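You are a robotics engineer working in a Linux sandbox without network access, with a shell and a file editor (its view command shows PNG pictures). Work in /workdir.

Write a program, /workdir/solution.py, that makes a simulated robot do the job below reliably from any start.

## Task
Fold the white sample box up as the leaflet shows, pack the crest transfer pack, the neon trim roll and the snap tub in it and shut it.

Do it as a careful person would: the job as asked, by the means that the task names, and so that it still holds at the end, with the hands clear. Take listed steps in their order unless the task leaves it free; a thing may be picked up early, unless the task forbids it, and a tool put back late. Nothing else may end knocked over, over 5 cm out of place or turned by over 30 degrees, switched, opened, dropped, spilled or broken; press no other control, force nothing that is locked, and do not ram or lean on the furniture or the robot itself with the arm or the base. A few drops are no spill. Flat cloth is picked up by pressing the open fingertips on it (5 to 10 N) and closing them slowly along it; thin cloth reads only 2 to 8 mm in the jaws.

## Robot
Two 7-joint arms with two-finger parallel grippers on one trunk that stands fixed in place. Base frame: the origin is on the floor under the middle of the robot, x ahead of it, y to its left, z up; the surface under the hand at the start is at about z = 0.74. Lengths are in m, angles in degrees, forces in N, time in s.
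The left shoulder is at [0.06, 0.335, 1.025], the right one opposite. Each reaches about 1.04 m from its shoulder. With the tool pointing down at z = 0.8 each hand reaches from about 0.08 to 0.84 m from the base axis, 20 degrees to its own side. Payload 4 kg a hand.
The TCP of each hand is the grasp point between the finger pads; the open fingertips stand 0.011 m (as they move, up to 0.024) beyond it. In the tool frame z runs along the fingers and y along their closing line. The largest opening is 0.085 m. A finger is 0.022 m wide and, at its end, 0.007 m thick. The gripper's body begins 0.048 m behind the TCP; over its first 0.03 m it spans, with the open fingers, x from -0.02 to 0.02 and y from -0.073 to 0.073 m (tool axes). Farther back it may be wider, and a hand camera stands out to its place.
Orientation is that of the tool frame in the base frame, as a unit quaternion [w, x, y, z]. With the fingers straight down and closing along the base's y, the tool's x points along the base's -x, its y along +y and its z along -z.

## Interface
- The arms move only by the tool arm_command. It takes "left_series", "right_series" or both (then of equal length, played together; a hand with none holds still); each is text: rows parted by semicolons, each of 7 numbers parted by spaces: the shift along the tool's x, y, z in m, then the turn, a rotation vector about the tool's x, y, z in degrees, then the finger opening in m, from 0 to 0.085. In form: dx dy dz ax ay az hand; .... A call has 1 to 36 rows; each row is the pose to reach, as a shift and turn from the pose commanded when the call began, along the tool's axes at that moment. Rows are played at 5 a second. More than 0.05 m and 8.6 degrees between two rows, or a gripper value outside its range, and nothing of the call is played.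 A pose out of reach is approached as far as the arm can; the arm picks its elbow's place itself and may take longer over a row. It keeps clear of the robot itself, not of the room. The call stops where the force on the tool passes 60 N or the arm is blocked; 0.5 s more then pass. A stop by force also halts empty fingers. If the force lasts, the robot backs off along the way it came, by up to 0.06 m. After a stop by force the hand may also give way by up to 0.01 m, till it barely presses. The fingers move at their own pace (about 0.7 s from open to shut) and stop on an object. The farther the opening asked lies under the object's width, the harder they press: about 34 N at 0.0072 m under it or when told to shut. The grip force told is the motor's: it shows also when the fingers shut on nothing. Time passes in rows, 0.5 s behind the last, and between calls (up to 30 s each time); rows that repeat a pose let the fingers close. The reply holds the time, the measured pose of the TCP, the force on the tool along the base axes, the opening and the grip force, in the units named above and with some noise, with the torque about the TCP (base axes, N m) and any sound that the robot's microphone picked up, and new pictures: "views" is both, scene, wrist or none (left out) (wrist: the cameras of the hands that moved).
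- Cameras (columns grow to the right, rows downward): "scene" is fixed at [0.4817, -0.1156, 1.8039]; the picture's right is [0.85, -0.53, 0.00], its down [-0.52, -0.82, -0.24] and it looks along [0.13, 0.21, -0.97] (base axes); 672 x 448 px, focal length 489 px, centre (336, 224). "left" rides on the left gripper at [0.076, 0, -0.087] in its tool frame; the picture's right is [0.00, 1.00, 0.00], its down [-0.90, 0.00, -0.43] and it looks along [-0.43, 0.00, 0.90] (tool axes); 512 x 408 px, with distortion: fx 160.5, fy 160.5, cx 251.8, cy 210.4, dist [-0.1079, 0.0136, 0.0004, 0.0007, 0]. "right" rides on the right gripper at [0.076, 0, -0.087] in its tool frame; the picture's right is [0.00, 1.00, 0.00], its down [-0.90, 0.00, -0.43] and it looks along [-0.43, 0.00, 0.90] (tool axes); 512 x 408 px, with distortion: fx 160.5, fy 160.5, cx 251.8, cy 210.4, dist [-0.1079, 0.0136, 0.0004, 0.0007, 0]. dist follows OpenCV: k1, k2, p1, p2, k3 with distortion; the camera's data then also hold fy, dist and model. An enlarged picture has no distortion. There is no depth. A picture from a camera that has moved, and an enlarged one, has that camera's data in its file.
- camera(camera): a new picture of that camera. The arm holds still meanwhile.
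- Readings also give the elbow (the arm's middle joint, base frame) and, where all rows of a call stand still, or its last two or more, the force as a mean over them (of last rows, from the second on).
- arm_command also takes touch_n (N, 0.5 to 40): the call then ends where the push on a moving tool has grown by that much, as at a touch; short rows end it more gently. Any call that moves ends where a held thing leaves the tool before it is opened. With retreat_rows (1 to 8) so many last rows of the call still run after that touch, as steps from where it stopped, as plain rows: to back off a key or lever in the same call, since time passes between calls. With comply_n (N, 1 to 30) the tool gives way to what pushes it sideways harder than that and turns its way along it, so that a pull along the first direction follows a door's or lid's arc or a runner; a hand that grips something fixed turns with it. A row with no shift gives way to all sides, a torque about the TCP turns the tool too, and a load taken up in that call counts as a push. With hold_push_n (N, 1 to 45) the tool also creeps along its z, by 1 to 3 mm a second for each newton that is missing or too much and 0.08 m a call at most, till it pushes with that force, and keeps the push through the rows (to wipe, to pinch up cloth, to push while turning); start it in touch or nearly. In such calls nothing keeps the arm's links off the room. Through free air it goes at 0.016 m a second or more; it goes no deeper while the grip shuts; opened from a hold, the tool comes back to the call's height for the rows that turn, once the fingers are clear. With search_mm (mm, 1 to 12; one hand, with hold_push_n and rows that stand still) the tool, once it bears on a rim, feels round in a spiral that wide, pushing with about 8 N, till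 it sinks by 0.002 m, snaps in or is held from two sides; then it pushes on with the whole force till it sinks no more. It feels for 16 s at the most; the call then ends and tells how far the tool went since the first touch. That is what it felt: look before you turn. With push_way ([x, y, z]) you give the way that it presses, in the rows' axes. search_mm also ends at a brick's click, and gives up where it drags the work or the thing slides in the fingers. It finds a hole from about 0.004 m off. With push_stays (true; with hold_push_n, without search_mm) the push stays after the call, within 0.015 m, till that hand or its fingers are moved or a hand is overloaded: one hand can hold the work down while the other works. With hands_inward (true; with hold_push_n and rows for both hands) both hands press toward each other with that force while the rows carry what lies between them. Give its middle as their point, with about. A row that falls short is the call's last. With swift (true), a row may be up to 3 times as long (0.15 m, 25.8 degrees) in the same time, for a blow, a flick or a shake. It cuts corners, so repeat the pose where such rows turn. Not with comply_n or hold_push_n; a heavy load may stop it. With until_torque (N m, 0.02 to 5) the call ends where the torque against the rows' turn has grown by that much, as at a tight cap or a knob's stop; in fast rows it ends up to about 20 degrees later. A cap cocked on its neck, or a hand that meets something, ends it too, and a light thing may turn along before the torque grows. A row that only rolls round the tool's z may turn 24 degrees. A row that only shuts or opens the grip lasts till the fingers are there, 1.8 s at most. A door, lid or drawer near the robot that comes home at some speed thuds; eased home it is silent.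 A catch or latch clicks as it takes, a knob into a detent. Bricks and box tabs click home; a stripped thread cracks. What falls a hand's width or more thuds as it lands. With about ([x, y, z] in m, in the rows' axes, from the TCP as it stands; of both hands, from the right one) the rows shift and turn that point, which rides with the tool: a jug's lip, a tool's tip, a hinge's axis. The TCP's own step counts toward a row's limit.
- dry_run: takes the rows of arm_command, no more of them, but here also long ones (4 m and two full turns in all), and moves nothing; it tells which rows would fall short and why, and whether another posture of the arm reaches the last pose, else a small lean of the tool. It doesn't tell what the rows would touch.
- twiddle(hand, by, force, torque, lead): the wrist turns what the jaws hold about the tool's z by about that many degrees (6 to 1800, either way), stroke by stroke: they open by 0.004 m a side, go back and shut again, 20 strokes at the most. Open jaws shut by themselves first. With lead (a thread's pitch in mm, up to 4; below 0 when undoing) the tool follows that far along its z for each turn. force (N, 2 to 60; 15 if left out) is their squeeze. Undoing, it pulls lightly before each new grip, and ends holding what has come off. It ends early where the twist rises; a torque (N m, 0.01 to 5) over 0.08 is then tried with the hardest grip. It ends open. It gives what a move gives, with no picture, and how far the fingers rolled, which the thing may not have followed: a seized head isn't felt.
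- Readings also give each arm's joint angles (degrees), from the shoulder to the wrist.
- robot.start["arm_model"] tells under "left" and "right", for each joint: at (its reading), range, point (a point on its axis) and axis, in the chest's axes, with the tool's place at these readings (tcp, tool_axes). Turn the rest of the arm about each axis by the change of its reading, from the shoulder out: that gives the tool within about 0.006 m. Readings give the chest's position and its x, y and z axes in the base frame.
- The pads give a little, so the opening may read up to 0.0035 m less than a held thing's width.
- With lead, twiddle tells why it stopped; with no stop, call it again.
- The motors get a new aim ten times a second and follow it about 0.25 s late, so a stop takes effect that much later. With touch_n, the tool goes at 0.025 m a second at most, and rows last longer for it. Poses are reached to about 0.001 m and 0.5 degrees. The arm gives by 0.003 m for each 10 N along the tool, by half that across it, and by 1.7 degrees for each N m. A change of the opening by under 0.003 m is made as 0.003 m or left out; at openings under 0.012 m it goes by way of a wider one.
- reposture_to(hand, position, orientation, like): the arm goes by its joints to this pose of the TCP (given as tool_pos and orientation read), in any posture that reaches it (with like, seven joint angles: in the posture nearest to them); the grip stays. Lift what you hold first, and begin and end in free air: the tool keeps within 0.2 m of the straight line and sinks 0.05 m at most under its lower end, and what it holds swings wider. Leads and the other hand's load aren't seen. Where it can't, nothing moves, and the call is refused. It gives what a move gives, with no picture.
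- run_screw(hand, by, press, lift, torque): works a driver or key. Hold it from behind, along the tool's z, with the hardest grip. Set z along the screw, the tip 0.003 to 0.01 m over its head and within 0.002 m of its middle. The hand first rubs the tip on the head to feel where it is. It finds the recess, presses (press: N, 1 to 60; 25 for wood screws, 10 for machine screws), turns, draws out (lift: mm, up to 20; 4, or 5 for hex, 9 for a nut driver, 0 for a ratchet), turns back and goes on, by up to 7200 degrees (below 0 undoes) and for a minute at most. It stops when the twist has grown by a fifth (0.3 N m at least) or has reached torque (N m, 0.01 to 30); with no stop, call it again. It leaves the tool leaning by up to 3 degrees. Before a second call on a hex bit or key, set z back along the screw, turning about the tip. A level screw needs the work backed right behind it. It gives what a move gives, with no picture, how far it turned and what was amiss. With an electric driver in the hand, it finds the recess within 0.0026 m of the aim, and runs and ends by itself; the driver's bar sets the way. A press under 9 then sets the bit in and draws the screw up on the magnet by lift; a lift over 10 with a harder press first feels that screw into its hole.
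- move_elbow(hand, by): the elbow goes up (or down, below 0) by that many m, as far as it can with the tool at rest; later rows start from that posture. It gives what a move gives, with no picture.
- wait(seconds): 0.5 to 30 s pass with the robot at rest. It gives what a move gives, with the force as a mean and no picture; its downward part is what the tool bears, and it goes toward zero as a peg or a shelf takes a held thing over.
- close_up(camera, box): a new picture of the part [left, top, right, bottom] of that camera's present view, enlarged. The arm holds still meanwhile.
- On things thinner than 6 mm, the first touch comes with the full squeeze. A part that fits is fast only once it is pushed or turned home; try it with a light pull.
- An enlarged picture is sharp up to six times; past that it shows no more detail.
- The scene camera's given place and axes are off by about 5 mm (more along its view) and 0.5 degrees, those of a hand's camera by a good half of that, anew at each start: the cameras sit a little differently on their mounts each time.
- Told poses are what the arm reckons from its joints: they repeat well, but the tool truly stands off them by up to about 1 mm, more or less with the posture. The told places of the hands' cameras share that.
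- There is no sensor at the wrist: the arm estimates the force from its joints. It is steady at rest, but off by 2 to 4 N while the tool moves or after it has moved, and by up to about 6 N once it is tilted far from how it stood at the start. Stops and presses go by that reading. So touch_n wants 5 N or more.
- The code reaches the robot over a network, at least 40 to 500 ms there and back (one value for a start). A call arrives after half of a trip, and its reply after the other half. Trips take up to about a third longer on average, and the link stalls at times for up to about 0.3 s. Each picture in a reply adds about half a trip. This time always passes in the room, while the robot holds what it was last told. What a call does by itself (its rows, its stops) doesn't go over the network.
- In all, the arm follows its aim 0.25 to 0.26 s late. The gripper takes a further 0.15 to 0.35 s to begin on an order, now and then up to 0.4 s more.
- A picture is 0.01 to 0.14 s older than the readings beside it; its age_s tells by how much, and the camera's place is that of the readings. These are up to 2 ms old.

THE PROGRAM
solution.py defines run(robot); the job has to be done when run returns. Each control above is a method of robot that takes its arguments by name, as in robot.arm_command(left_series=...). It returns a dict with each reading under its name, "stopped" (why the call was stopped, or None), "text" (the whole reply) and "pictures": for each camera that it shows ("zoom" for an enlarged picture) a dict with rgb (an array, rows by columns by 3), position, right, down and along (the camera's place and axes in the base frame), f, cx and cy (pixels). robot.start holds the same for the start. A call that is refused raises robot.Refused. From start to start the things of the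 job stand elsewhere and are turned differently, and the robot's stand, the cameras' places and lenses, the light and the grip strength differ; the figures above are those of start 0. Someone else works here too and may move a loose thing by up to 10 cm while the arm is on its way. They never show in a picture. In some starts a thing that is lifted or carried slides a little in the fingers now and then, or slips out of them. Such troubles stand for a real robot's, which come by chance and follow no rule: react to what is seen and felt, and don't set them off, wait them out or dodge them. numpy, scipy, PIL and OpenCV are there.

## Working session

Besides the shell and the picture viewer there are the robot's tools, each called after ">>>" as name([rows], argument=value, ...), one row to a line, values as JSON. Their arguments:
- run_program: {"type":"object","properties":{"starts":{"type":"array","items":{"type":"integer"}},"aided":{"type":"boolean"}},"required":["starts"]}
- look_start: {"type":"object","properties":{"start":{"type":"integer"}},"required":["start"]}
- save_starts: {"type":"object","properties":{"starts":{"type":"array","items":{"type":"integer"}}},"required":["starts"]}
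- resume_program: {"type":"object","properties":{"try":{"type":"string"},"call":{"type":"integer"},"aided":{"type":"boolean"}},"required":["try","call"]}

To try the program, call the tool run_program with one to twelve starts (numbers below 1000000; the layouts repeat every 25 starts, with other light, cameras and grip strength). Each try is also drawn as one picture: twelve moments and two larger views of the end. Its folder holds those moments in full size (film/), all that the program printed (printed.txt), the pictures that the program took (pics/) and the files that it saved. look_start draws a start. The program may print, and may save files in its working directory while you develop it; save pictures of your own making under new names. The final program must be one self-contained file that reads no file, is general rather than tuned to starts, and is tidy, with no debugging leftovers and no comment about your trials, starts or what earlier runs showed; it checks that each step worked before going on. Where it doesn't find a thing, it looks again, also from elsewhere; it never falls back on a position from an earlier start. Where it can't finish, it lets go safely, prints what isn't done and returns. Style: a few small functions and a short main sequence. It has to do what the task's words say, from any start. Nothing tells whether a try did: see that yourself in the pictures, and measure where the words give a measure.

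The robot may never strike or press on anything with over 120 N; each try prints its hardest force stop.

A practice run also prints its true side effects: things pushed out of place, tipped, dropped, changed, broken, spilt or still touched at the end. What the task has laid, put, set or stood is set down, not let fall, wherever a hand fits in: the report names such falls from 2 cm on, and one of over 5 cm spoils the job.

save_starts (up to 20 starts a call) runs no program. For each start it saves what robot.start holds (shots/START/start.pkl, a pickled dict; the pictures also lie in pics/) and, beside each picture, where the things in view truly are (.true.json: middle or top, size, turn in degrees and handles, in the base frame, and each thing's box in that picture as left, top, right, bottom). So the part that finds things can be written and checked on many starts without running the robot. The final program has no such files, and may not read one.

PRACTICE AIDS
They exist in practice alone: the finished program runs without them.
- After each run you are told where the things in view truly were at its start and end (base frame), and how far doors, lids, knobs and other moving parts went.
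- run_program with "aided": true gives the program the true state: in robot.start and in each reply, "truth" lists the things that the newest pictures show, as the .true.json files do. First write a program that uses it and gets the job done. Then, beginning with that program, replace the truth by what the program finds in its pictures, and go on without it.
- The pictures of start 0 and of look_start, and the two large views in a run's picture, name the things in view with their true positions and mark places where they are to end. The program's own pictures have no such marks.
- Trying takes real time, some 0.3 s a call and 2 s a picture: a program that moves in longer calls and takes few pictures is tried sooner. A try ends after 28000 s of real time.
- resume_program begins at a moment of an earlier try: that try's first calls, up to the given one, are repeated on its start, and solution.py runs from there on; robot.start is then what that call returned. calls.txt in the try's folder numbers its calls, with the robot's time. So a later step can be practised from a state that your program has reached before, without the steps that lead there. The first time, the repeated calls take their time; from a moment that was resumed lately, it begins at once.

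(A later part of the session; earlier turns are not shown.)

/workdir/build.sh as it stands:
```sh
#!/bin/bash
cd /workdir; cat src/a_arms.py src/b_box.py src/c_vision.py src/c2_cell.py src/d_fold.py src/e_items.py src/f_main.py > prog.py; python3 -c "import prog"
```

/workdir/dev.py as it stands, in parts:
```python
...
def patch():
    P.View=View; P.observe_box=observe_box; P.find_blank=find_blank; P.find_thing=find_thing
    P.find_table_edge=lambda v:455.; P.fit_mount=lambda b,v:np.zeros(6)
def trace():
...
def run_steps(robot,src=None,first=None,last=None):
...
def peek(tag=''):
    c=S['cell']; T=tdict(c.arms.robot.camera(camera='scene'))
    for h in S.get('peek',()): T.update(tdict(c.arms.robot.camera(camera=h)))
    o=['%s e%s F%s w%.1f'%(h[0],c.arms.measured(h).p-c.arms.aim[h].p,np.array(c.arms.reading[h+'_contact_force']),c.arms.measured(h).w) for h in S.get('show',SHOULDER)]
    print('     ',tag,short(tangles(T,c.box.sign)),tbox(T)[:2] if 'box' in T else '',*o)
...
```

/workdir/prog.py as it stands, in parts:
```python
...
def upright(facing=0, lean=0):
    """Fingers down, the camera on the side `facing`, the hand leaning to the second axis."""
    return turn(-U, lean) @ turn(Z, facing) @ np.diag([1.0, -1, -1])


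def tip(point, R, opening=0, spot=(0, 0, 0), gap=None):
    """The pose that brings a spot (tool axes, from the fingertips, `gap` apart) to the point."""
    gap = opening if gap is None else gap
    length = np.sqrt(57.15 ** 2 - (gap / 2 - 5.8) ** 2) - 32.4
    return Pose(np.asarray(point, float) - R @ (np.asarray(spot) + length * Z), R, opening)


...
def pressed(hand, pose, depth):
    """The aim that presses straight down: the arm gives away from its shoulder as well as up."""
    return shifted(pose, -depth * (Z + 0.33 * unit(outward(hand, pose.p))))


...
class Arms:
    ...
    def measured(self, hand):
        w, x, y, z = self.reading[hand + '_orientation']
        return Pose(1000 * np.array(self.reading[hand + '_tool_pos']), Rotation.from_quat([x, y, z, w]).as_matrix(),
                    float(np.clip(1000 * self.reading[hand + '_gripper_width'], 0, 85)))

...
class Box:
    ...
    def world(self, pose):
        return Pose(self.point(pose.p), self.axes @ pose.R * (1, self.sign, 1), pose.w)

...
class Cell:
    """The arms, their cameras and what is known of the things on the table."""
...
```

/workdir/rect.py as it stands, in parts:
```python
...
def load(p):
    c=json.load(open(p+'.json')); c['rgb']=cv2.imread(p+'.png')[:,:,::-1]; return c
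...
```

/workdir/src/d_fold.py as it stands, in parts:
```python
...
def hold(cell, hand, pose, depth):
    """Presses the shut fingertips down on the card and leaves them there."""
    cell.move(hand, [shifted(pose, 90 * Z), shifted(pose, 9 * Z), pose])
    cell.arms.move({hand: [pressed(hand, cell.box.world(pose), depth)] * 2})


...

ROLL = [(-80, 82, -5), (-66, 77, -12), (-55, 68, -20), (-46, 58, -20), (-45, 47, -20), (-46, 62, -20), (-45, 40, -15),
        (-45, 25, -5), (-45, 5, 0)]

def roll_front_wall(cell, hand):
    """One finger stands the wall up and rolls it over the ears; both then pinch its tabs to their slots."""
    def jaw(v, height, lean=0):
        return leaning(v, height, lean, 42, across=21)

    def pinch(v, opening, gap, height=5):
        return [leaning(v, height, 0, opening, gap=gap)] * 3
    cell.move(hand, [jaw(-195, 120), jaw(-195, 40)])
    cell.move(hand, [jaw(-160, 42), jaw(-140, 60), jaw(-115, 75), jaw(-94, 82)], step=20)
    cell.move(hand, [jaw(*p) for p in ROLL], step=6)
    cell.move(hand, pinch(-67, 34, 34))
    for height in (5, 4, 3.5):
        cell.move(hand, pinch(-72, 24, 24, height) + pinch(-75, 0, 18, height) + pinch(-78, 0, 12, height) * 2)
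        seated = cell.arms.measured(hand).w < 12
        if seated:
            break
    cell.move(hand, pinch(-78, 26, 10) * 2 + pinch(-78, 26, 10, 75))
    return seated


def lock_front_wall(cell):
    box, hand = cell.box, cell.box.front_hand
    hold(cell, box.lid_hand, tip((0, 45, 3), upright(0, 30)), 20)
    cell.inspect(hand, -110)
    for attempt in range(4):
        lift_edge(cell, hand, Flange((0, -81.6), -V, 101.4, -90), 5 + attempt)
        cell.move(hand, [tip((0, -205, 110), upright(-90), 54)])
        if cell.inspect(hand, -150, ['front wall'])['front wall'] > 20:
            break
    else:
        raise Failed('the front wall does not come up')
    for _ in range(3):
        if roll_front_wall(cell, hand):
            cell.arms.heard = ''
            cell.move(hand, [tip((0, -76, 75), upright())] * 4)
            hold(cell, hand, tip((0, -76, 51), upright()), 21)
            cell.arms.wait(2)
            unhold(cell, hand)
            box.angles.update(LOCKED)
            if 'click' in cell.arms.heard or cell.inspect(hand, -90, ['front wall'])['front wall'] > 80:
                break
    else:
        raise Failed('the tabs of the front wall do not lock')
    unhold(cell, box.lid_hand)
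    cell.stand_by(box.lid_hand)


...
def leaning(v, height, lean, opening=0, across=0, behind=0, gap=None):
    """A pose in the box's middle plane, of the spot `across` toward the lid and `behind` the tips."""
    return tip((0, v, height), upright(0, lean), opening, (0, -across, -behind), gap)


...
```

View /workdir/view/m0.png

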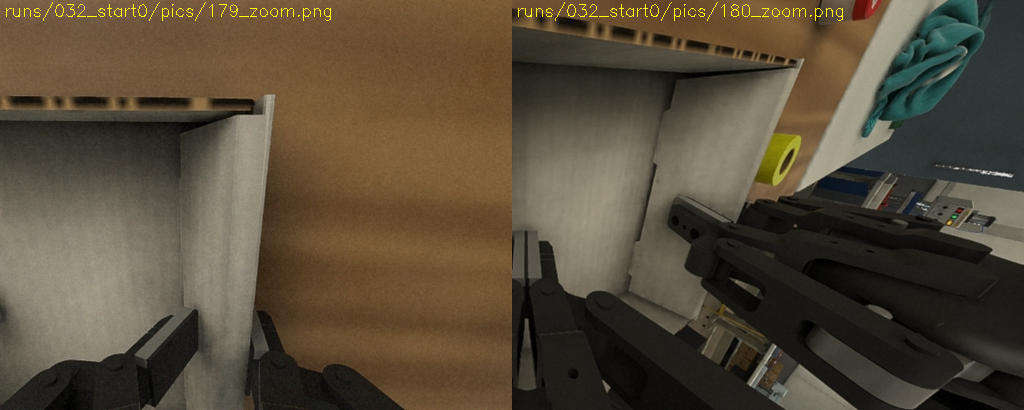

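```bash
cd /workdir; python3 - <<'E'
p='/workdir/src/d_fold.py'; s=open(p).read()
a=s.index("ROLL = ["); b=s.index("def lock_front_wall")
s=s[:a]+'''def roll_front_wall(cell, hand):
    """One finger stands the wall up and rolls it over the ears while the other backs it.

    The hand ends leaning to the lid, so that it pushes the tabs from low down and yet meets the
    wall's top with its pad, not its knuckle. Returns whether the tabs reached their slots.
    """
    def jaw(v, height, lean=0, opening=42, gap=None):
        return leaning(v, height, lean, opening, (gap or opening) / 2, gap=gap)
    rise = [(-160, 42), (-140, 60), (-115, 75), (-94, 82)]
    over = [(-80, 82, -5), (-66, 77, -12), (-55, 68, -20), (-46, 58, -20), (-45, 47, -20), (-46, 62, -20)]
    down = [(-44, 40, -8), (-45, 26, 5), (-49, 16, 15), (-56, 10, 24)]
    cell.move(hand, [jaw(-195, 120), jaw(-195, 40)])
    cell.move(hand, [jaw(*p) for p in rise], step=20)
    cell.move(hand, [jaw(*p) for p in over + down], step=5)
    cell.move(hand, [jaw(-64, 9, 26, 36)] * 4)
    for v in (-73, -76, -79):
        cell.move(hand, [jaw(v, 8, 26, 21, 27)] * 8)
        seated = cell.arms.measured(hand).w < 30
        if seated:
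            break
    cell.move(hand, [jaw(-67, 9, 26, 40)] * 5 + [jaw(-60, 30, 20, 44), jaw(-55, 75, 0, 44)], step=15)
    return seated


'''+s[b:]
s=s.replace("hold(cell, box.lid_hand, tip((0, 45, 3), upright(0, 30)), 20)","hold(cell, box.lid_hand, tip((0, 58, 3), upright(0, 35)), 20)")
open(p,'w').write(s)
E
./build.sh
cat >> dev.py <<'E'
def after(*callers):
    """print the truth after each move of these functions"""
    move=Cell.move
    def told(s,hand,path,**o):
        move(s,hand,path,**o)
        if traceback.extract_stack()[-2].name in callers: S['show']=[hand]; peek(path[-1].p[1:])
    Cell.move=told
E
cat > solution.py <<'E'
import sys; sys.path.insert(0,'/workdir')
import dev
def run(robot):
    dev.patch(); dev.trace(); dev.after('roll_front_wall','tuck_flap','stand_lid','pull_lid_up'); dev.run_steps(robot,'029','lock_front_wall')
E
```

```text
(no output)
```

>>> resume_program(try="runs/029_start0", call=120, aided=true)

```text
start 0: the program ran to its end; ended at 433 s after 66 calls; force stops 0; side effects: sample box is still touched; picture: runs/033_start0/film.png
truly, at the start (base frame, m): white sample box middle [0.612, -0.028, 0.741], turned -17.0 degrees; crest transfer pack middle [0.583, 0.423, 0.751], turned 141.0 degrees; white sample box inside top [0.613, -0.026, 0.743], turned -17.0 degrees; neon trim roll middle [0.572, -0.278, 0.752], turned 64.0 degrees; snap tub middle [0.714, -0.339, 0.755], turned -26.0 degrees; white sample box left back ear middle [0.537, 0.105, 0.741], turned to 0.0 degrees (shut 90.0, open 0.0); white sample box left lid wing middle [0.576, 0.202, 0.741], turned to 0.0 degrees (shut 90.0, open 0.0); white sample box back wall middle [0.643, 0.074, 0.741], turned to -0.0 degrees (shut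 90.0, open 0.0); white sample box lid middle [0.671, 0.17, 0.741], turned to 0.0 degrees (shut 90.0, open 0.0); white sample box left side middle [0.506, 0.004, 0.741], turned to 0.0 degrees (shut 90.0, open 0.0); white sample box inner wall middle [0.566, -0.181, 0.741], turned to 0.0 degrees (shut 90.0, open 0.0); white sample box wall top middle [0.574, -0.155, 0.741], turned to -0.0 degrees (shut 90.0, open 0.0); white sample box front wall middle [0.582, -0.129, 0.741], turned to -0.0 degrees (shut 90.0, open 0.0); white sample box left front ear middle [0.475, -0.099, 0.741], turned to -0.0 degrees (shut 90.0, open 0.0); white sample box lid flap middle [0.699, 0.262, 0.741], turned to 0.0 degrees (shut 90.0, open 0.0); white sample box right lid wing middle [0.769, 0.144, 0.741], turned to 0.0 degrees (shut 90.0, open 0.0)
truly, at the end (base frame, m): white sample box middle [0.554, -0.058, 0.741], turned 1.0 degrees; crest transfer pack middle [0.583, 0.423, 0.751], turned 141.0 degrees; white sample box inside top [0.554, -0.056, 0.743], turned 1.0 degrees; neon trim roll middle [0.566, -0.321, 0.752], turned 64.0 degrees; snap tub middle [0.714, -0.339, 0.755], turned -26.0 degrees; white sample box back wall middle [0.552, 0.048, 0.742], turned to 0.0 degrees (shut 90.0, open 0.0); white sample box inner wall middle [0.555, -0.144, 0.791], turned to 63.6 degrees (shut 90.0, open 0.0); white sample box left back ear middle [0.493, 0.019, 0.766], turned to 89.9 degrees (shut 90.0, open 0.0); white sample box right back ear middle [0.615, 0.021, 0.768], turned to 89.4 degrees (shut 90.0, open 0.0); white sample box wall top middle [0.556, -0.168, 0.783], turned to 51.2 degrees (shut 90.0, open 0.0); white sample box front wall middle [0.555, -0.154, 0.761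], turned to 52.2 degrees (shut 90.0, open 0.0); white sample box right front ear middle [0.615, -0.137, 0.768], turned to 87.4 degrees (shut 90.0, open 0.0); white sample box left front ear middle [0.497, -0.137, 0.766], turned to 89.2 degrees (shut 90.0, open 0.0); white sample box left side middle [0.467, -0.059, 0.766], turned to 88.1 degrees (shut 90.0, open 0.0); white sample box right side middle [0.643, -0.057, 0.766], turned to 85.0 degrees (shut 90.0, open 0.0); white sample box lid middle [0.551, 0.148, 0.742], turned to -0.0 degrees (shut 90.0, open 0.0)
truly, parts that move: white sample box left back ear turns from 90 (shut) to 0 (open) degrees: 0 at the start, 0 to 90 on the way, 89.9 at the end; white sample box left lid wing turns from 90 (shut) to 0 (open) degrees: 0 at the start, 0 to 0 on the way, 0 at the end; white sample box back wall turns from 90 (shut) to 0 (open) degrees: -0 at the start, -0 to 0.2 on the way, 0 at the end; white sample box lid turns from 90 (shut) to 0 (open) degrees: 0 at the start, -0.2 to 0 on the way, -0 at the end; white sample box left side turns from 90 (shut) to 0 (open) degrees: 0 at the start, 0 to 92.1 on the way, 88.1 at the end; white sample box inner wall turns from 90 (shut) to 0 (open) degrees: 0 at the start, 0 to 115.7 on the way, 63.6 at the end; white sample box wall top turns from 90 (shut) to 0 (open) degrees: -0 at the start, -0 to 98.5 on the way, 51.2 at the end; white sample box front wall turns from 90 (shut) to 0 (open) degrees: -0 at the start, -0 to 90.8 on the way, 52.2 at the end
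     [-115.   104.7] fw=52 wt=57 iw=36 fs=85 ffe=88 fbe=89 ns=88 nfe=89 nbe=90 (array([555., -53., 741.]), 1.0) r e[-0.  -0.3 -0.8] F[ 0.7 -0.9  0.6] w41.6
      [-66.   39.3] fw=84 wt=36 iw=92 fs=87 ffe=90 fbe=89 ns=92 nfe=98 nbe=90 (array([555., -53., 741.]), 1.0) r e[ 1.2 18.  10.5] F[ 0.6 18.5 16.3] w48.8
      [-69.9  38. ] fw=85 wt=31 iw=100 fs=86 ffe=89 fbe=89 ns=92 nfe=97 nbe=90 (array([555., -55., 741.]), 1.0) r e[ 0.8 20.8 11.1] F[ 0.8 23.9 15.2] w41.6
   t=380.1 ['roll_front_wall'] stopped in row 8 (right hand): the held thing left the tool; the comma 
      [-74.5  35.7] fw=89 wt=74 iw=93 fs=88 ffe=90 fbe=89 ns=88 nfe=90 nbe=90 (array([555., -58., 741.]), 1.0) r e[1.1 7.7 4.7] F[ 2.5 11.   8.1] w23.1
      [-77.   97.4] fw=52 wt=48 iw=61 fs=85 ffe=88 fbe=89 ns=88 nfe=89 nbe=90 (array([554., -58., 741.]), 1.0) r e[ 0.1 -2.6 -1.6] F[ 1.9 -1.1 -0.5] w43.9
   seen t=399 ['front wall'] [554. -57.] 1.0 fw=52 wt=48 iw=61 fs=85 ffe=90 fbe=89 ns=88 nfe=93 nbe=90
      [-216.    62.7] fw=52 wt=48 iw=61 fs=85 ffe=90 fbe=89 ns=88 nfe=93 nbe=90 (array([554., -57., 741.]), 1.0) r e[ 0.6 -2.3 -0.8] F[1.3 0.2 0.5] w42.4
      [-115.   104.7] fw=52 wt=48 iw=61 fs=85 ffe=90 fbe=89 ns=88 nfe=93 nbe=90 (array([554., -56., 741.]), 1.0) r e[-0.1 -2.1 -1.3] F[ 0.5 -0.5  0.9] w42.4
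      [-66.   39.3] fw=87 wt=28 iw=103 fs=85 ffe=89 fbe=89 ns=92 nfe=98 nbe=90 (array([554., -56., 741.]), 1.0) r e[-0.4 16.1 10.7] F[-0.2 19.4 18. ] w47.6
      [-69.9  38. ] fw=91 wt=27 iw=113 fs=85 ffe=91 fbe=89 ns=92 nfe=97 nbe=90 (array([554., -57., 741.]), 1.0) r e[-0.5 18.6 10.1] F[ 1.4 22.5 13.9] w38.7
      [-74.5  35.7] fw=89 wt=65 iw=105 fs=88 ffe=90 fbe=89 ns=89 nfe=90 nbe=90 (array([554., -57., 741.]), 1.0) r e[-0.2  8.   3. ] F[ 1.9 13.   5.4] w34.1
      [-77.5  35.7] fw=89 wt=68 iw=102 fs=88 ffe=90 fbe=89 ns=89 nfe=90 nbe=90 (array([554., -57., 741.]), 1.0) r e[-0.5 10.8  2.7] F[ 2.4 15.3  5.1] w34.1
      [-80.5  35.7] fw=89 wt=69 iw=101 fs=88 ffe=90 fbe=89 ns=89 nfe=90 nbe=90 (array([554., -58., 741.]), 1.0) r e[-0.6 13.4  2.6] F[ 1.8 18.3  3.4] w34.1
      [-77.   97.4] fw=52 wt=51 iw=64 fs=85 ffe=87 fbe=89 ns=88 nfe=89 nbe=90 (array([554., -58., 741.]), 1.0) r e[-0.5 -2.3 -1.2] F[ 1.4 -1.   0.6] w44.5
Traceback (most recent call last):
  File "/workdir/dev.py", line 67, in run_steps
    f(cell)
    ~^^^^^^
  File "/workdir/prog.py", line 439, in lock_front_wall
    raise Failed('the tabs of the front wall do not lock')
prog.Failed: the tabs of the front wall do not lock
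```

```bash
cd /workdir; head -14 runs/033_start0/printed.txt | cut -c1-220
```

```text
== lock_front_wall t=295.6
   seen t=302 [] [555. -52.] 1.0 wt=1 fs=81 ffe=90 fbe=89 ns=86 nfe=93 nbe=90
   seen t=325 ['front wall'] [555. -52.] 1.0 fw=28 wt=10 iw=1 fs=81 ffe=90 fbe=89 ns=86 nfe=93 nbe=90
      [-216.    62.7] fw=28 wt=10 iw=1 fs=81 ffe=90 fbe=89 ns=86 nfe=93 nbe=90 (array([555., -52., 741.]), 1.0) r e[ 0.1 -0.4 -0.5] F[1.8 0.2 0.5] w42.0
      [-115.   104.7] fw=82 wt=16 iw=5 fs=81 ffe=90 fbe=89 ns=86 nfe=93 nbe=90 (array([555., -52., 741.]), 1.0) r e[ 0.4 -0.   0.2] F[-0.8 -1.8  1.1] w41.6
      [-66.   39.3] fw=91 wt=98 iw=51 fs=91 ffe=92 fbe=89 ns=91 nfe=92 nbe=90 (array([555., -51., 741.]), 1.0) r e[0.5 3.  4.8] F[-0.8  1.1  9.4] w45.2
      [-69.9  38. ] fw=90 wt=98 iw=58 fs=91 ffe=91 fbe=89 ns=91 nfe=91 nbe=90 (array([555., -52., 741.]), 1.0) r e[0.7 5.6 4. ] F[-1.5  3.1  7.2] w43.9
      [-74.5  35.7] fw=90 wt=98 iw=60 fs=91 ffe=90 fbe=89 ns=91 nfe=90 nbe=90 (array([555., -52., 741.]), 1.0) r e[0.6 9.3 6.5] F[-0.6  7.4  9. ] w43.9
      [-77.5  35.7] fw=89 wt=96 iw=63 fs=91 ffe=90 fbe=89 ns=91 nfe=90 nbe=90 (array([555., -52., 741.]), 1.0) r e[ 0.5 10.9  6.8] F[-1.1  9.6 10.3] w43.6
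      [-80.5  35.7] fw=89 wt=96 iw=64 fs=91 ffe=90 fbe=89 ns=91 nfe=90 nbe=90 (array([555., -53., 741.]), 1.0) r e[ 0.6 13.4  6.7] F[ 0.  12.1  9.8] w43.2
      [-77.   97.4] fw=52 wt=57 iw=36 fs=85 ffe=88 fbe=89 ns=88 nfe=89 nbe=90 (array([555., -53., 741.]), 1.0) r e[ 0.2 -0.4 -1.2] F[1.  0.  0.3] w44.5
      [-216.    62.7] fw=52 wt=57 iw=36 fs=85 ffe=88 fbe=89 ns=88 nfe=89 nbe=90 (array([555., -53., 741.]), 1.0) r e[ 0.3 -0.6 -0.2] F[2.1 0.6 0.8] w41.6
      [-115.   104.7] fw=52 wt=57 iw=36 fs=85 ffe=88 fbe=89 ns=88 nfe=89 nbe=90 (array([555., -53., 741.]), 1.0) r e[-0.  -0.3 -0.8] F[ 0.7 -0.9  0.6] w41.6
      [-66.   39.3] fw=84 wt=36 iw=92 fs=87 ffe=90 fbe=89 ns=92 nfe=98 nbe=90 (array([555., -53., 741.]), 1.0) r e[ 1.2 18.  10.5] F[ 0.6 18.5 16.3] w48.8
```

```bash
cd /workdir; sed -n 128,142p runs/033_start0/calls.txt; grep -n "roll_front" runs/033_start0/trace.txt | head -3 | cut -c1-100
cat > exp_roll.py <<'E'
import dev,pickle
from dev import *
def setup(robot):
    dev.patch(); dev.trace()
    c=pickle.load(open('/workdir/runs/033_start0/state_lock_front_wall.pkl','rb')); c.arms.robot=robot; c.arms.reading=robot.start
    S['cell']=c; S['show']=['right']; S['stage']='x'
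    c.box.origin=np.array([555.,-52,740]); c.box.yaw=1.
    c.arms.aim={'left':pressed('left',c.box.world(tip((0,58,3),upright(0,35))),20),'right':c.box.world(leaning(-94,82,0,42,21))}
    c.arms.commanded=dict(c.arms.aim); peek('start')
    return c
E
cat > solution.py <<'E'
import sys; sys.path.insert(0,'/workdir')
from exp_roll import *
def run(robot):
    c=setup(robot); h='right'
    def jaw(v,z,lean=0,opening=45,gap=None): return leaning(v,z,lean,opening,(gap or opening)/2,gap=gap)
    def go(path,**k): c.move(h,path,**k); peek(path[-1].p[1:])
    over=[(-80,82,-5),(-66,77,-12),(-54,68,-20),(-44,58,-20),(-43,47,-20),(-44,62,-20)]
    c.move(h,[jaw(*p) for p in over],step=5)
    go([jaw(*p) for p in [(-42,40,-12),(-41,25,-4),(-41,3,0)]],step=5)
    go([jaw(-41,5)]*3)
    go([jaw(-50,5.5,0,35)]*3)
    go([jaw(-58,6.5,0,27)]*3)
    go([jaw(-70,9,0,0,15)]*3+[jaw(-74,9,0,0,10)]*4)
    go([jaw(-76,12,0,0,10)]*4)
    go([jaw(-65,6,0,26)]*5+[jaw(-65,70,0,26)])
E
```

```text
128 317.5 s arm_command
129 322.2 s arm_command
130 323.6 s arm_command
131 325.4 s arm_command
132 325.9 s camera
133 326.6 s camera
134 330.8 s arm_command
135 331.3 s camera
136 334.3 s arm_command
137 334.8 s camera
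138 342.0 s arm_command
139 342.5 s camera
140 344.5 s arm_command
141 345.0 s camera
142 347.8 s arm_command
10:t=330.8 ['roll_front_wall'] l e[ 6.  -3.7 20.5] F[-2.  -0.3 37.5] w0.0  
11:t=334.3 ['roll_front_wall'] l e[ 6.  -3.7 20.5] F[-2.1 -0.6 36.9] w0.0  
12:t=342.0 ['roll_front_wall'] l e[ 6.  -3.7 20.5] F[-1.8 -0.5 37.2] w0.0 | r e[0.5 3.  4.8] F[-0.8 
```

```bash
cd /workdir && ls && cat solution.py && cat exp_roll.py
```

```text
__pycache__
build.sh
callno.py
dev.py
exp_roll.py
kin.py
lib.py
montage.py
pics
prog.py
rect.py
runs
shots
solution.py
src
start0
steps.py
view
import sys; sys.path.insert(0,'/workdir')
from exp_roll import *
def run(robot):
    c=setup(robot); h='right'
    def jaw(v,z,lean=0,opening=45,gap=None): return leaning(v,z,lean,opening,(gap or opening)/2,gap=gap)
    def go(path,**k): c.move(h,path,**k); peek(path[-1].p[1:])
    over=[(-80,82,-5),(-66,77,-12),(-54,68,-20),(-44,58,-20),(-43,47,-20),(-44,62,-20)]
    c.move(h,[jaw(*p) for p in over],step=5)
    go([jaw(*p) for p in [(-42,40,-12),(-41,25,-4),(-41,3,0)]],step=5)
    go([jaw(-41,5)]*3)
    go([jaw(-50,5.5,0,35)]*3)
    go([jaw(-58,6.5,0,27)]*3)
    go([jaw(-70,9,0,0,15)]*3+[jaw(-74,9,0,0,10)]*4)
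    go([jaw(-76,12,0,0,10)]*4)
    go([jaw(-65,6,0,26)]*5+[jaw(-65,70,0,26)])
import dev,pickle
from dev import *
def setup(robot):
    dev.patch(); dev.trace()
    c=pickle.load(open('/workdir/runs/033_start0/state_lock_front_wall.pkl','rb')); c.arms.robot=robot; c.arms.reading=robot.start
    S['cell']=c; S['show']=['right']; S['stage']='x'
    c.box.origin=np.array([555.,-52,740]); c.box.yaw=1.
    c.arms.aim={'left':pressed('left',c.box.world(tip((0,58,3),upright(0,35))),20),'right':c.box.world(leaning(-94,82,0,42,21))}
    c.arms.commanded=dict(c.arms.aim); peek('start')
    return c
```

```bash
cd /workdir && cat src/a_arms.py src/b_box.py src/c_vision.py src/c2_cell.py
```

```text
"""Folds a roll-end mailer box from its flat blank, packs three things in it and shuts it.

Lengths are in mm, angles in degrees. The box frame has its origin on the table under the middle of
the box's floor, u pointing away from the robot and v pointing to the lid.
"""
import re
from collections import namedtuple
from itertools import product

import cv2
import numpy as np
from scipy.optimize import least_squares
from scipy.spatial.transform import Rotation

U, V, Z = np.eye(3)
TABLE = 740.0
SHOULDER = {'left': np.array([60.0, 335, 0]), 'right': np.array([60.0, -335, 0])}
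REACH = 705      # from the shoulder, with the fingers straight down
WRIST = 310      # from the wrist to the fingertips

Pose = namedtuple('Pose', 'p R w')


class Failed(Exception):
    """A step could not be done."""


# ---------------------------------------------------------------- poses and arms

def turn(axis, angle):
    return Rotation.from_rotvec(np.multiply(axis, angle), degrees=True).as_matrix()


def way(angle):
    return turn(Z, angle) @ U


def heading(vector):
    return np.degrees(np.arctan2(vector[1], vector[0]))


def wrap(angle, period=360):
    return (angle + period / 2) % period - period / 2


def unit(vector):
    return vector / np.linalg.norm(vector, axis=-1, keepdims=True)


def upright(facing=0, lean=0):
    """Fingers down, the camera on the side `facing`, the hand leaning to the second axis."""
    return turn(-U, lean) @ turn(Z, facing) @ np.diag([1.0, -1, -1])


def tip(point, R, opening=0, spot=(0, 0, 0), gap=None):
    """The pose that brings a spot (tool axes, from the fingertips, `gap` apart) to the point."""
    gap = opening if gap is None else gap
    length = np.sqrt(57.15 ** 2 - (gap / 2 - 5.8) ** 2) - 32.4
    return Pose(np.asarray(point, float) - R @ (np.asarray(spot) + length * Z), R, opening)


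def shifted(pose, shift):
    return pose._replace(p=pose.p + shift)


def outward(hand, point):
    return (point - SHOULDER[hand]) * (1, 1, 0)


def pressed(hand, pose, depth):
    """The aim that presses straight down: the arm gives away from its shoulder as well as up."""
    return shifted(pose, -depth * (Z + 0.33 * unit(outward(hand, pose.p))))


def tween(a, b, share):
    """A pose between two others. The wrist never rolls the camera past the robot's side."""
    facing = [heading(pose.R[:, 0]) for pose in (a, b)]
    tilt = [Rotation.from_matrix(pose.R @ upright(f).T).as_rotvec() for pose, f in zip((a, b), facing)]
    R = Rotation.from_rotvec(tilt[0] + share * (tilt[1] - tilt[0])).as_matrix()
    return Pose(a.p + share * (b.p - a.p), R @ upright(facing[0] + share * (facing[1] - facing[0])), b.w)


def rows_needed(a, b, step):
    half = tween(a, b, 0.5)
    angle = 2 * max(np.degrees(Rotation.from_matrix(half.R.T @ pose.R).magnitude()) for pose in (a, b))
    return max(1, int(np.ceil(max(np.linalg.norm(b.p - a.p) / step, angle / 7.5) - 1e-6)))


def series(start, poses):
    rows = [[*(start.R.T @ (p - start.p) / 1000), *Rotation.from_matrix(start.R.T @ R).as_rotvec(degrees=True),
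             w / 1000] for p, R, w in poses]
    return '; '.join(' '.join(f'{x:.5f}' for x in row) for row in rows)


class Arms:
    """Moves the hands along paths of poses in the base frame."""

    def __init__(self, robot):
        self.robot, self.reading = robot, robot.start
        self.aim = {hand: self.measured(hand) for hand in SHOULDER}
        self.commanded = dict(self.aim)
        self.heard = ''

    def measured(self, hand):
        w, x, y, z = self.reading[hand + '_orientation']
        return Pose(1000 * np.array(self.reading[hand + '_tool_pos']), Rotation.from_quat([x, y, z, w]).as_matrix(),
                    float(np.clip(1000 * self.reading[hand + '_gripper_width'], 0, 85)))

    def wait(self, seconds):
        self.reading = self.robot.wait(seconds=seconds)

    def reposture(self, hand, pose):
        x, y, z, w = Rotation.from_matrix(pose.R).as_quat().tolist()
        self.reading = self.robot.reposture_to(hand=hand, position=(pose.p / 1000).tolist(), orientation=[w, x, y, z],
                                               like=[-15, 30, -40, 85, 20, 72, -25])
        self.aim[hand] = self.commanded[hand] = self.measured(hand)

    def move(self, paths, step=45, carrying=False, **options):
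        """Follows the paths together. Returns why the move was stopped, or None.

        Card that slides off the fingers stops the arm like a lost load; then the move goes on.
        """
        rows = {hand: [] for hand in SHOULDER}
        last = dict(self.aim)
        for i in range(max(map(len, paths.values()))):
            goal = {**last, **{hand: path[min(i, len(path) - 1)] for hand, path in paths.items()}}
            count = max(rows_needed(last[hand], goal[hand], step) for hand in paths)
            for hand in rows:
                rows[hand] += [tween(last[hand], goal[hand], (k + 1) / count) for k in range(count)]
            last = goal
        done, total = 0, len(rows['left'])
        for _ in range(total // 36 + 8):
            batch = {hand: rows[hand][done:done + 36] for hand in rows
                     if hand in paths or self.commanded[hand] is not self.aim[hand]}
            stopped = self.play(batch, options)
            if stopped and (carrying or 'left the tool' not in stopped):
                self.aim.update({hand: self.commanded[hand] for hand in paths})
                return stopped
            row = re.search(r'row (\d+)', stopped or '')
            done += max(0, int(row.group(1)) - 2) if row else 0 if stopped else 36
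            if done >= total:
                return None
        raise Failed('the arm keeps being stopped')

    def play(self, rows, options):
        calls = {hand + '_series': series(self.commanded[hand], poses) for hand, poses in rows.items()}
        self.reading = self.robot.arm_command(**calls, **options)
        self.heard += ''.join(re.findall(r'heard:.*', self.reading['text']))
        for hand, poses in rows.items():
            self.aim[hand] = self.commanded[hand] = poses[-1]
        if self.reading['stopped']:
            self.commanded = {hand: self.measured(hand)._replace(w=self.aim[hand].w) for hand in SHOULDER}
        return self.reading['stopped']


# ---------------------------------------------------------------- the box

# A panel hangs on its parent by a hinge and lies `out` from it in the flat blank. Its free edges are
# lines of (u, v) points, with the card on their left.
Panel = namedtuple('Panel', 'parent hinge out edges')


def mirrored(lines):
    return [[(-u, v) for u, v in line[::-1]] for line in lines]


def blank_panels():
    def both(*lines):
        return list(lines) + mirrored(lines)
    panels = {
        'front wall': Panel(None, 81.6, -V, []),
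        'wall top': Panel('front wall', 129.6, -V, []),
        'inner wall': Panel('wall top', 136.5, -V, both([(81.5, -183), (84, -142)], [(66, -183), (81.5, -183)],
                                                        [(33, -186), (62, -186)], [(0, -183), (29, -183)])),
        'back wall': Panel(None, 81.6, V, []),
        'lid': Panel('back wall', 129.6, V, []),
        'flap': Panel('lid', 282.6, V, both([(77, 286), (65.5, 322), (0, 322)])),
    }
    for name, out, flip in (('far', U, list), ('near', -U, mirrored)):
        panels[name + ' side'] = Panel(None, 86.5, out, flip([[(135, -76), (135, 76)]]))
        panels[name + ' front ear'] = Panel(name + ' side', 78.2, -V,
                                            flip([[(92, -138.5), (123, -138.5), (133, -118), (133, -82)]]))
        panels[name + ' back ear'] = Panel(name + ' side', 78.2, V,
                                           flip([[(133, 82), (133, 113), (123, 133.5), (92, 133.5)]]))
        panels[name + ' wing'] = Panel('lid', 82, out, flip([[(122.5, 180), (122.5, 260), (86, 274.5)]]))
    return panels


PANELS = blank_panels()
LOCKED = {'front wall': 89.5, 'wall top': 86, 'inner wall': 93, 'far side': 89, 'near side': 89,
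          'far front ear': 90, 'near front ear': 90}


class Box:
    """Where the box stands and how far each of its creases is folded."""

    def __init__(self, origin, yaw, sign):
        self.origin, self.yaw, self.sign = np.array([*origin[:2], TABLE]), yaw, sign
        self.front_hand, self.lid_hand = ('right', 'left')[::sign]
        self.angles = dict.fromkeys(PANELS, 0.0)

    @property
    def axes(self):
        return turn(Z, self.yaw) * (1, self.sign, 1)

    def point(self, local):
        return self.origin + np.asarray(local) @ self.axes.T

    def local(self, point):
        return (point - self.origin) @ self.axes

    def world(self, pose):
        return Pose(self.point(pose.p), self.axes @ pose.R * (1, self.sign, 1), pose.w)

    def placing(self, name, angles=None):
        """The turn and shift that take a panel from the flat blank to where it is now."""
        if name is None:
            return np.eye(3), np.zeros(3)
        angles = angles or self.angles
        panel = PANELS[name]
        R, hinge = turn(np.cross(panel.out, Z), angles[name]), panel.hinge * panel.out + 1.5 * Z
        parent, shift = self.placing(panel.parent, angles)
        return parent @ R, parent @ (hinge - R @ hinge) + shift

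    def headroom(self):
        """A height at which the fingertips pass over the box."""
        R, shift = self.placing('lid')
        return max(130, (R @ (282.6 * V) + shift)[2] + 85)


Thing = namedtuple('Thing', 'name width length height spot')
Place = namedtuple('Place', 'p yaw')
THINGS = [Thing('crest transfer pack', 52, 78, 22, (-39, 0)), Thing('neon trim roll', 54, 54, 25, (35, -24)),
          Thing('snap tub', 48, 48, 30, (37, 35))]


# ---------------------------------------------------------------- the work place

class Cell:
    """The arms, their cameras and what is known of the things on the table."""

    def __init__(self, robot):
        self.arms = Arms(robot)
        self.mounts = {hand: np.zeros(6) for hand in SHOULDER}
        self.box = None
        self.table_edge = None
        self.places = {}

    def move(self, hand, path, **options):
        """Follows a path given in the box frame."""
        if self.arms.move({hand: [self.box.world(pose) for pose in path]}, **options):
            raise Failed(f'the {hand} hand was stopped: {self.arms.reading["stopped"]}')

    def move_both(self, front, back, **options):
        paths = {self.box.front_hand: front, self.box.lid_hand: back}
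        if self.arms.move({hand: [self.box.world(pose) for pose in paths[hand]] for hand in paths}, **options):
            raise Failed(f'the hands were stopped: {self.arms.reading["stopped"]}')

    def travel(self, hand, goal):
        """Goes up, across and down to a pose in the base frame."""
        height = TABLE + 25 + (self.box.headroom() if self.box else 130)
        now = self.arms.aim[hand]
        up, over = (shifted(pose, max(0, height - pose.p[2]) * Z) for pose in (now, goal))
        self.arms.move({hand: [up, over, goal, goal]})

    def stand_by(self, hand):
        """Takes a hand out of the other one's way, to its own end of the box."""
        v = -260 if hand == self.box.front_hand else 365
        self.travel(hand, self.box.world(tip((0, v, 150), upright())))

    def view(self, hand):
        return View(self.arms.robot.camera(camera=hand), hand, self.mounts[hand])

    def inspect(self, hand, v, names=()):
        """Looks down on the box, updates its place and measures the named creases."""
        aim = self.arms.aim[hand]
        facing = 90 * round(heading(aim.R[:, 0] @ self.box.axes) / 90)
        self.move(hand, [tip((-30, v, 130), upright(facing), aim.w)] * 3)
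        observe_box(self.box, self.view(hand), names)
        return self.box.angles
```

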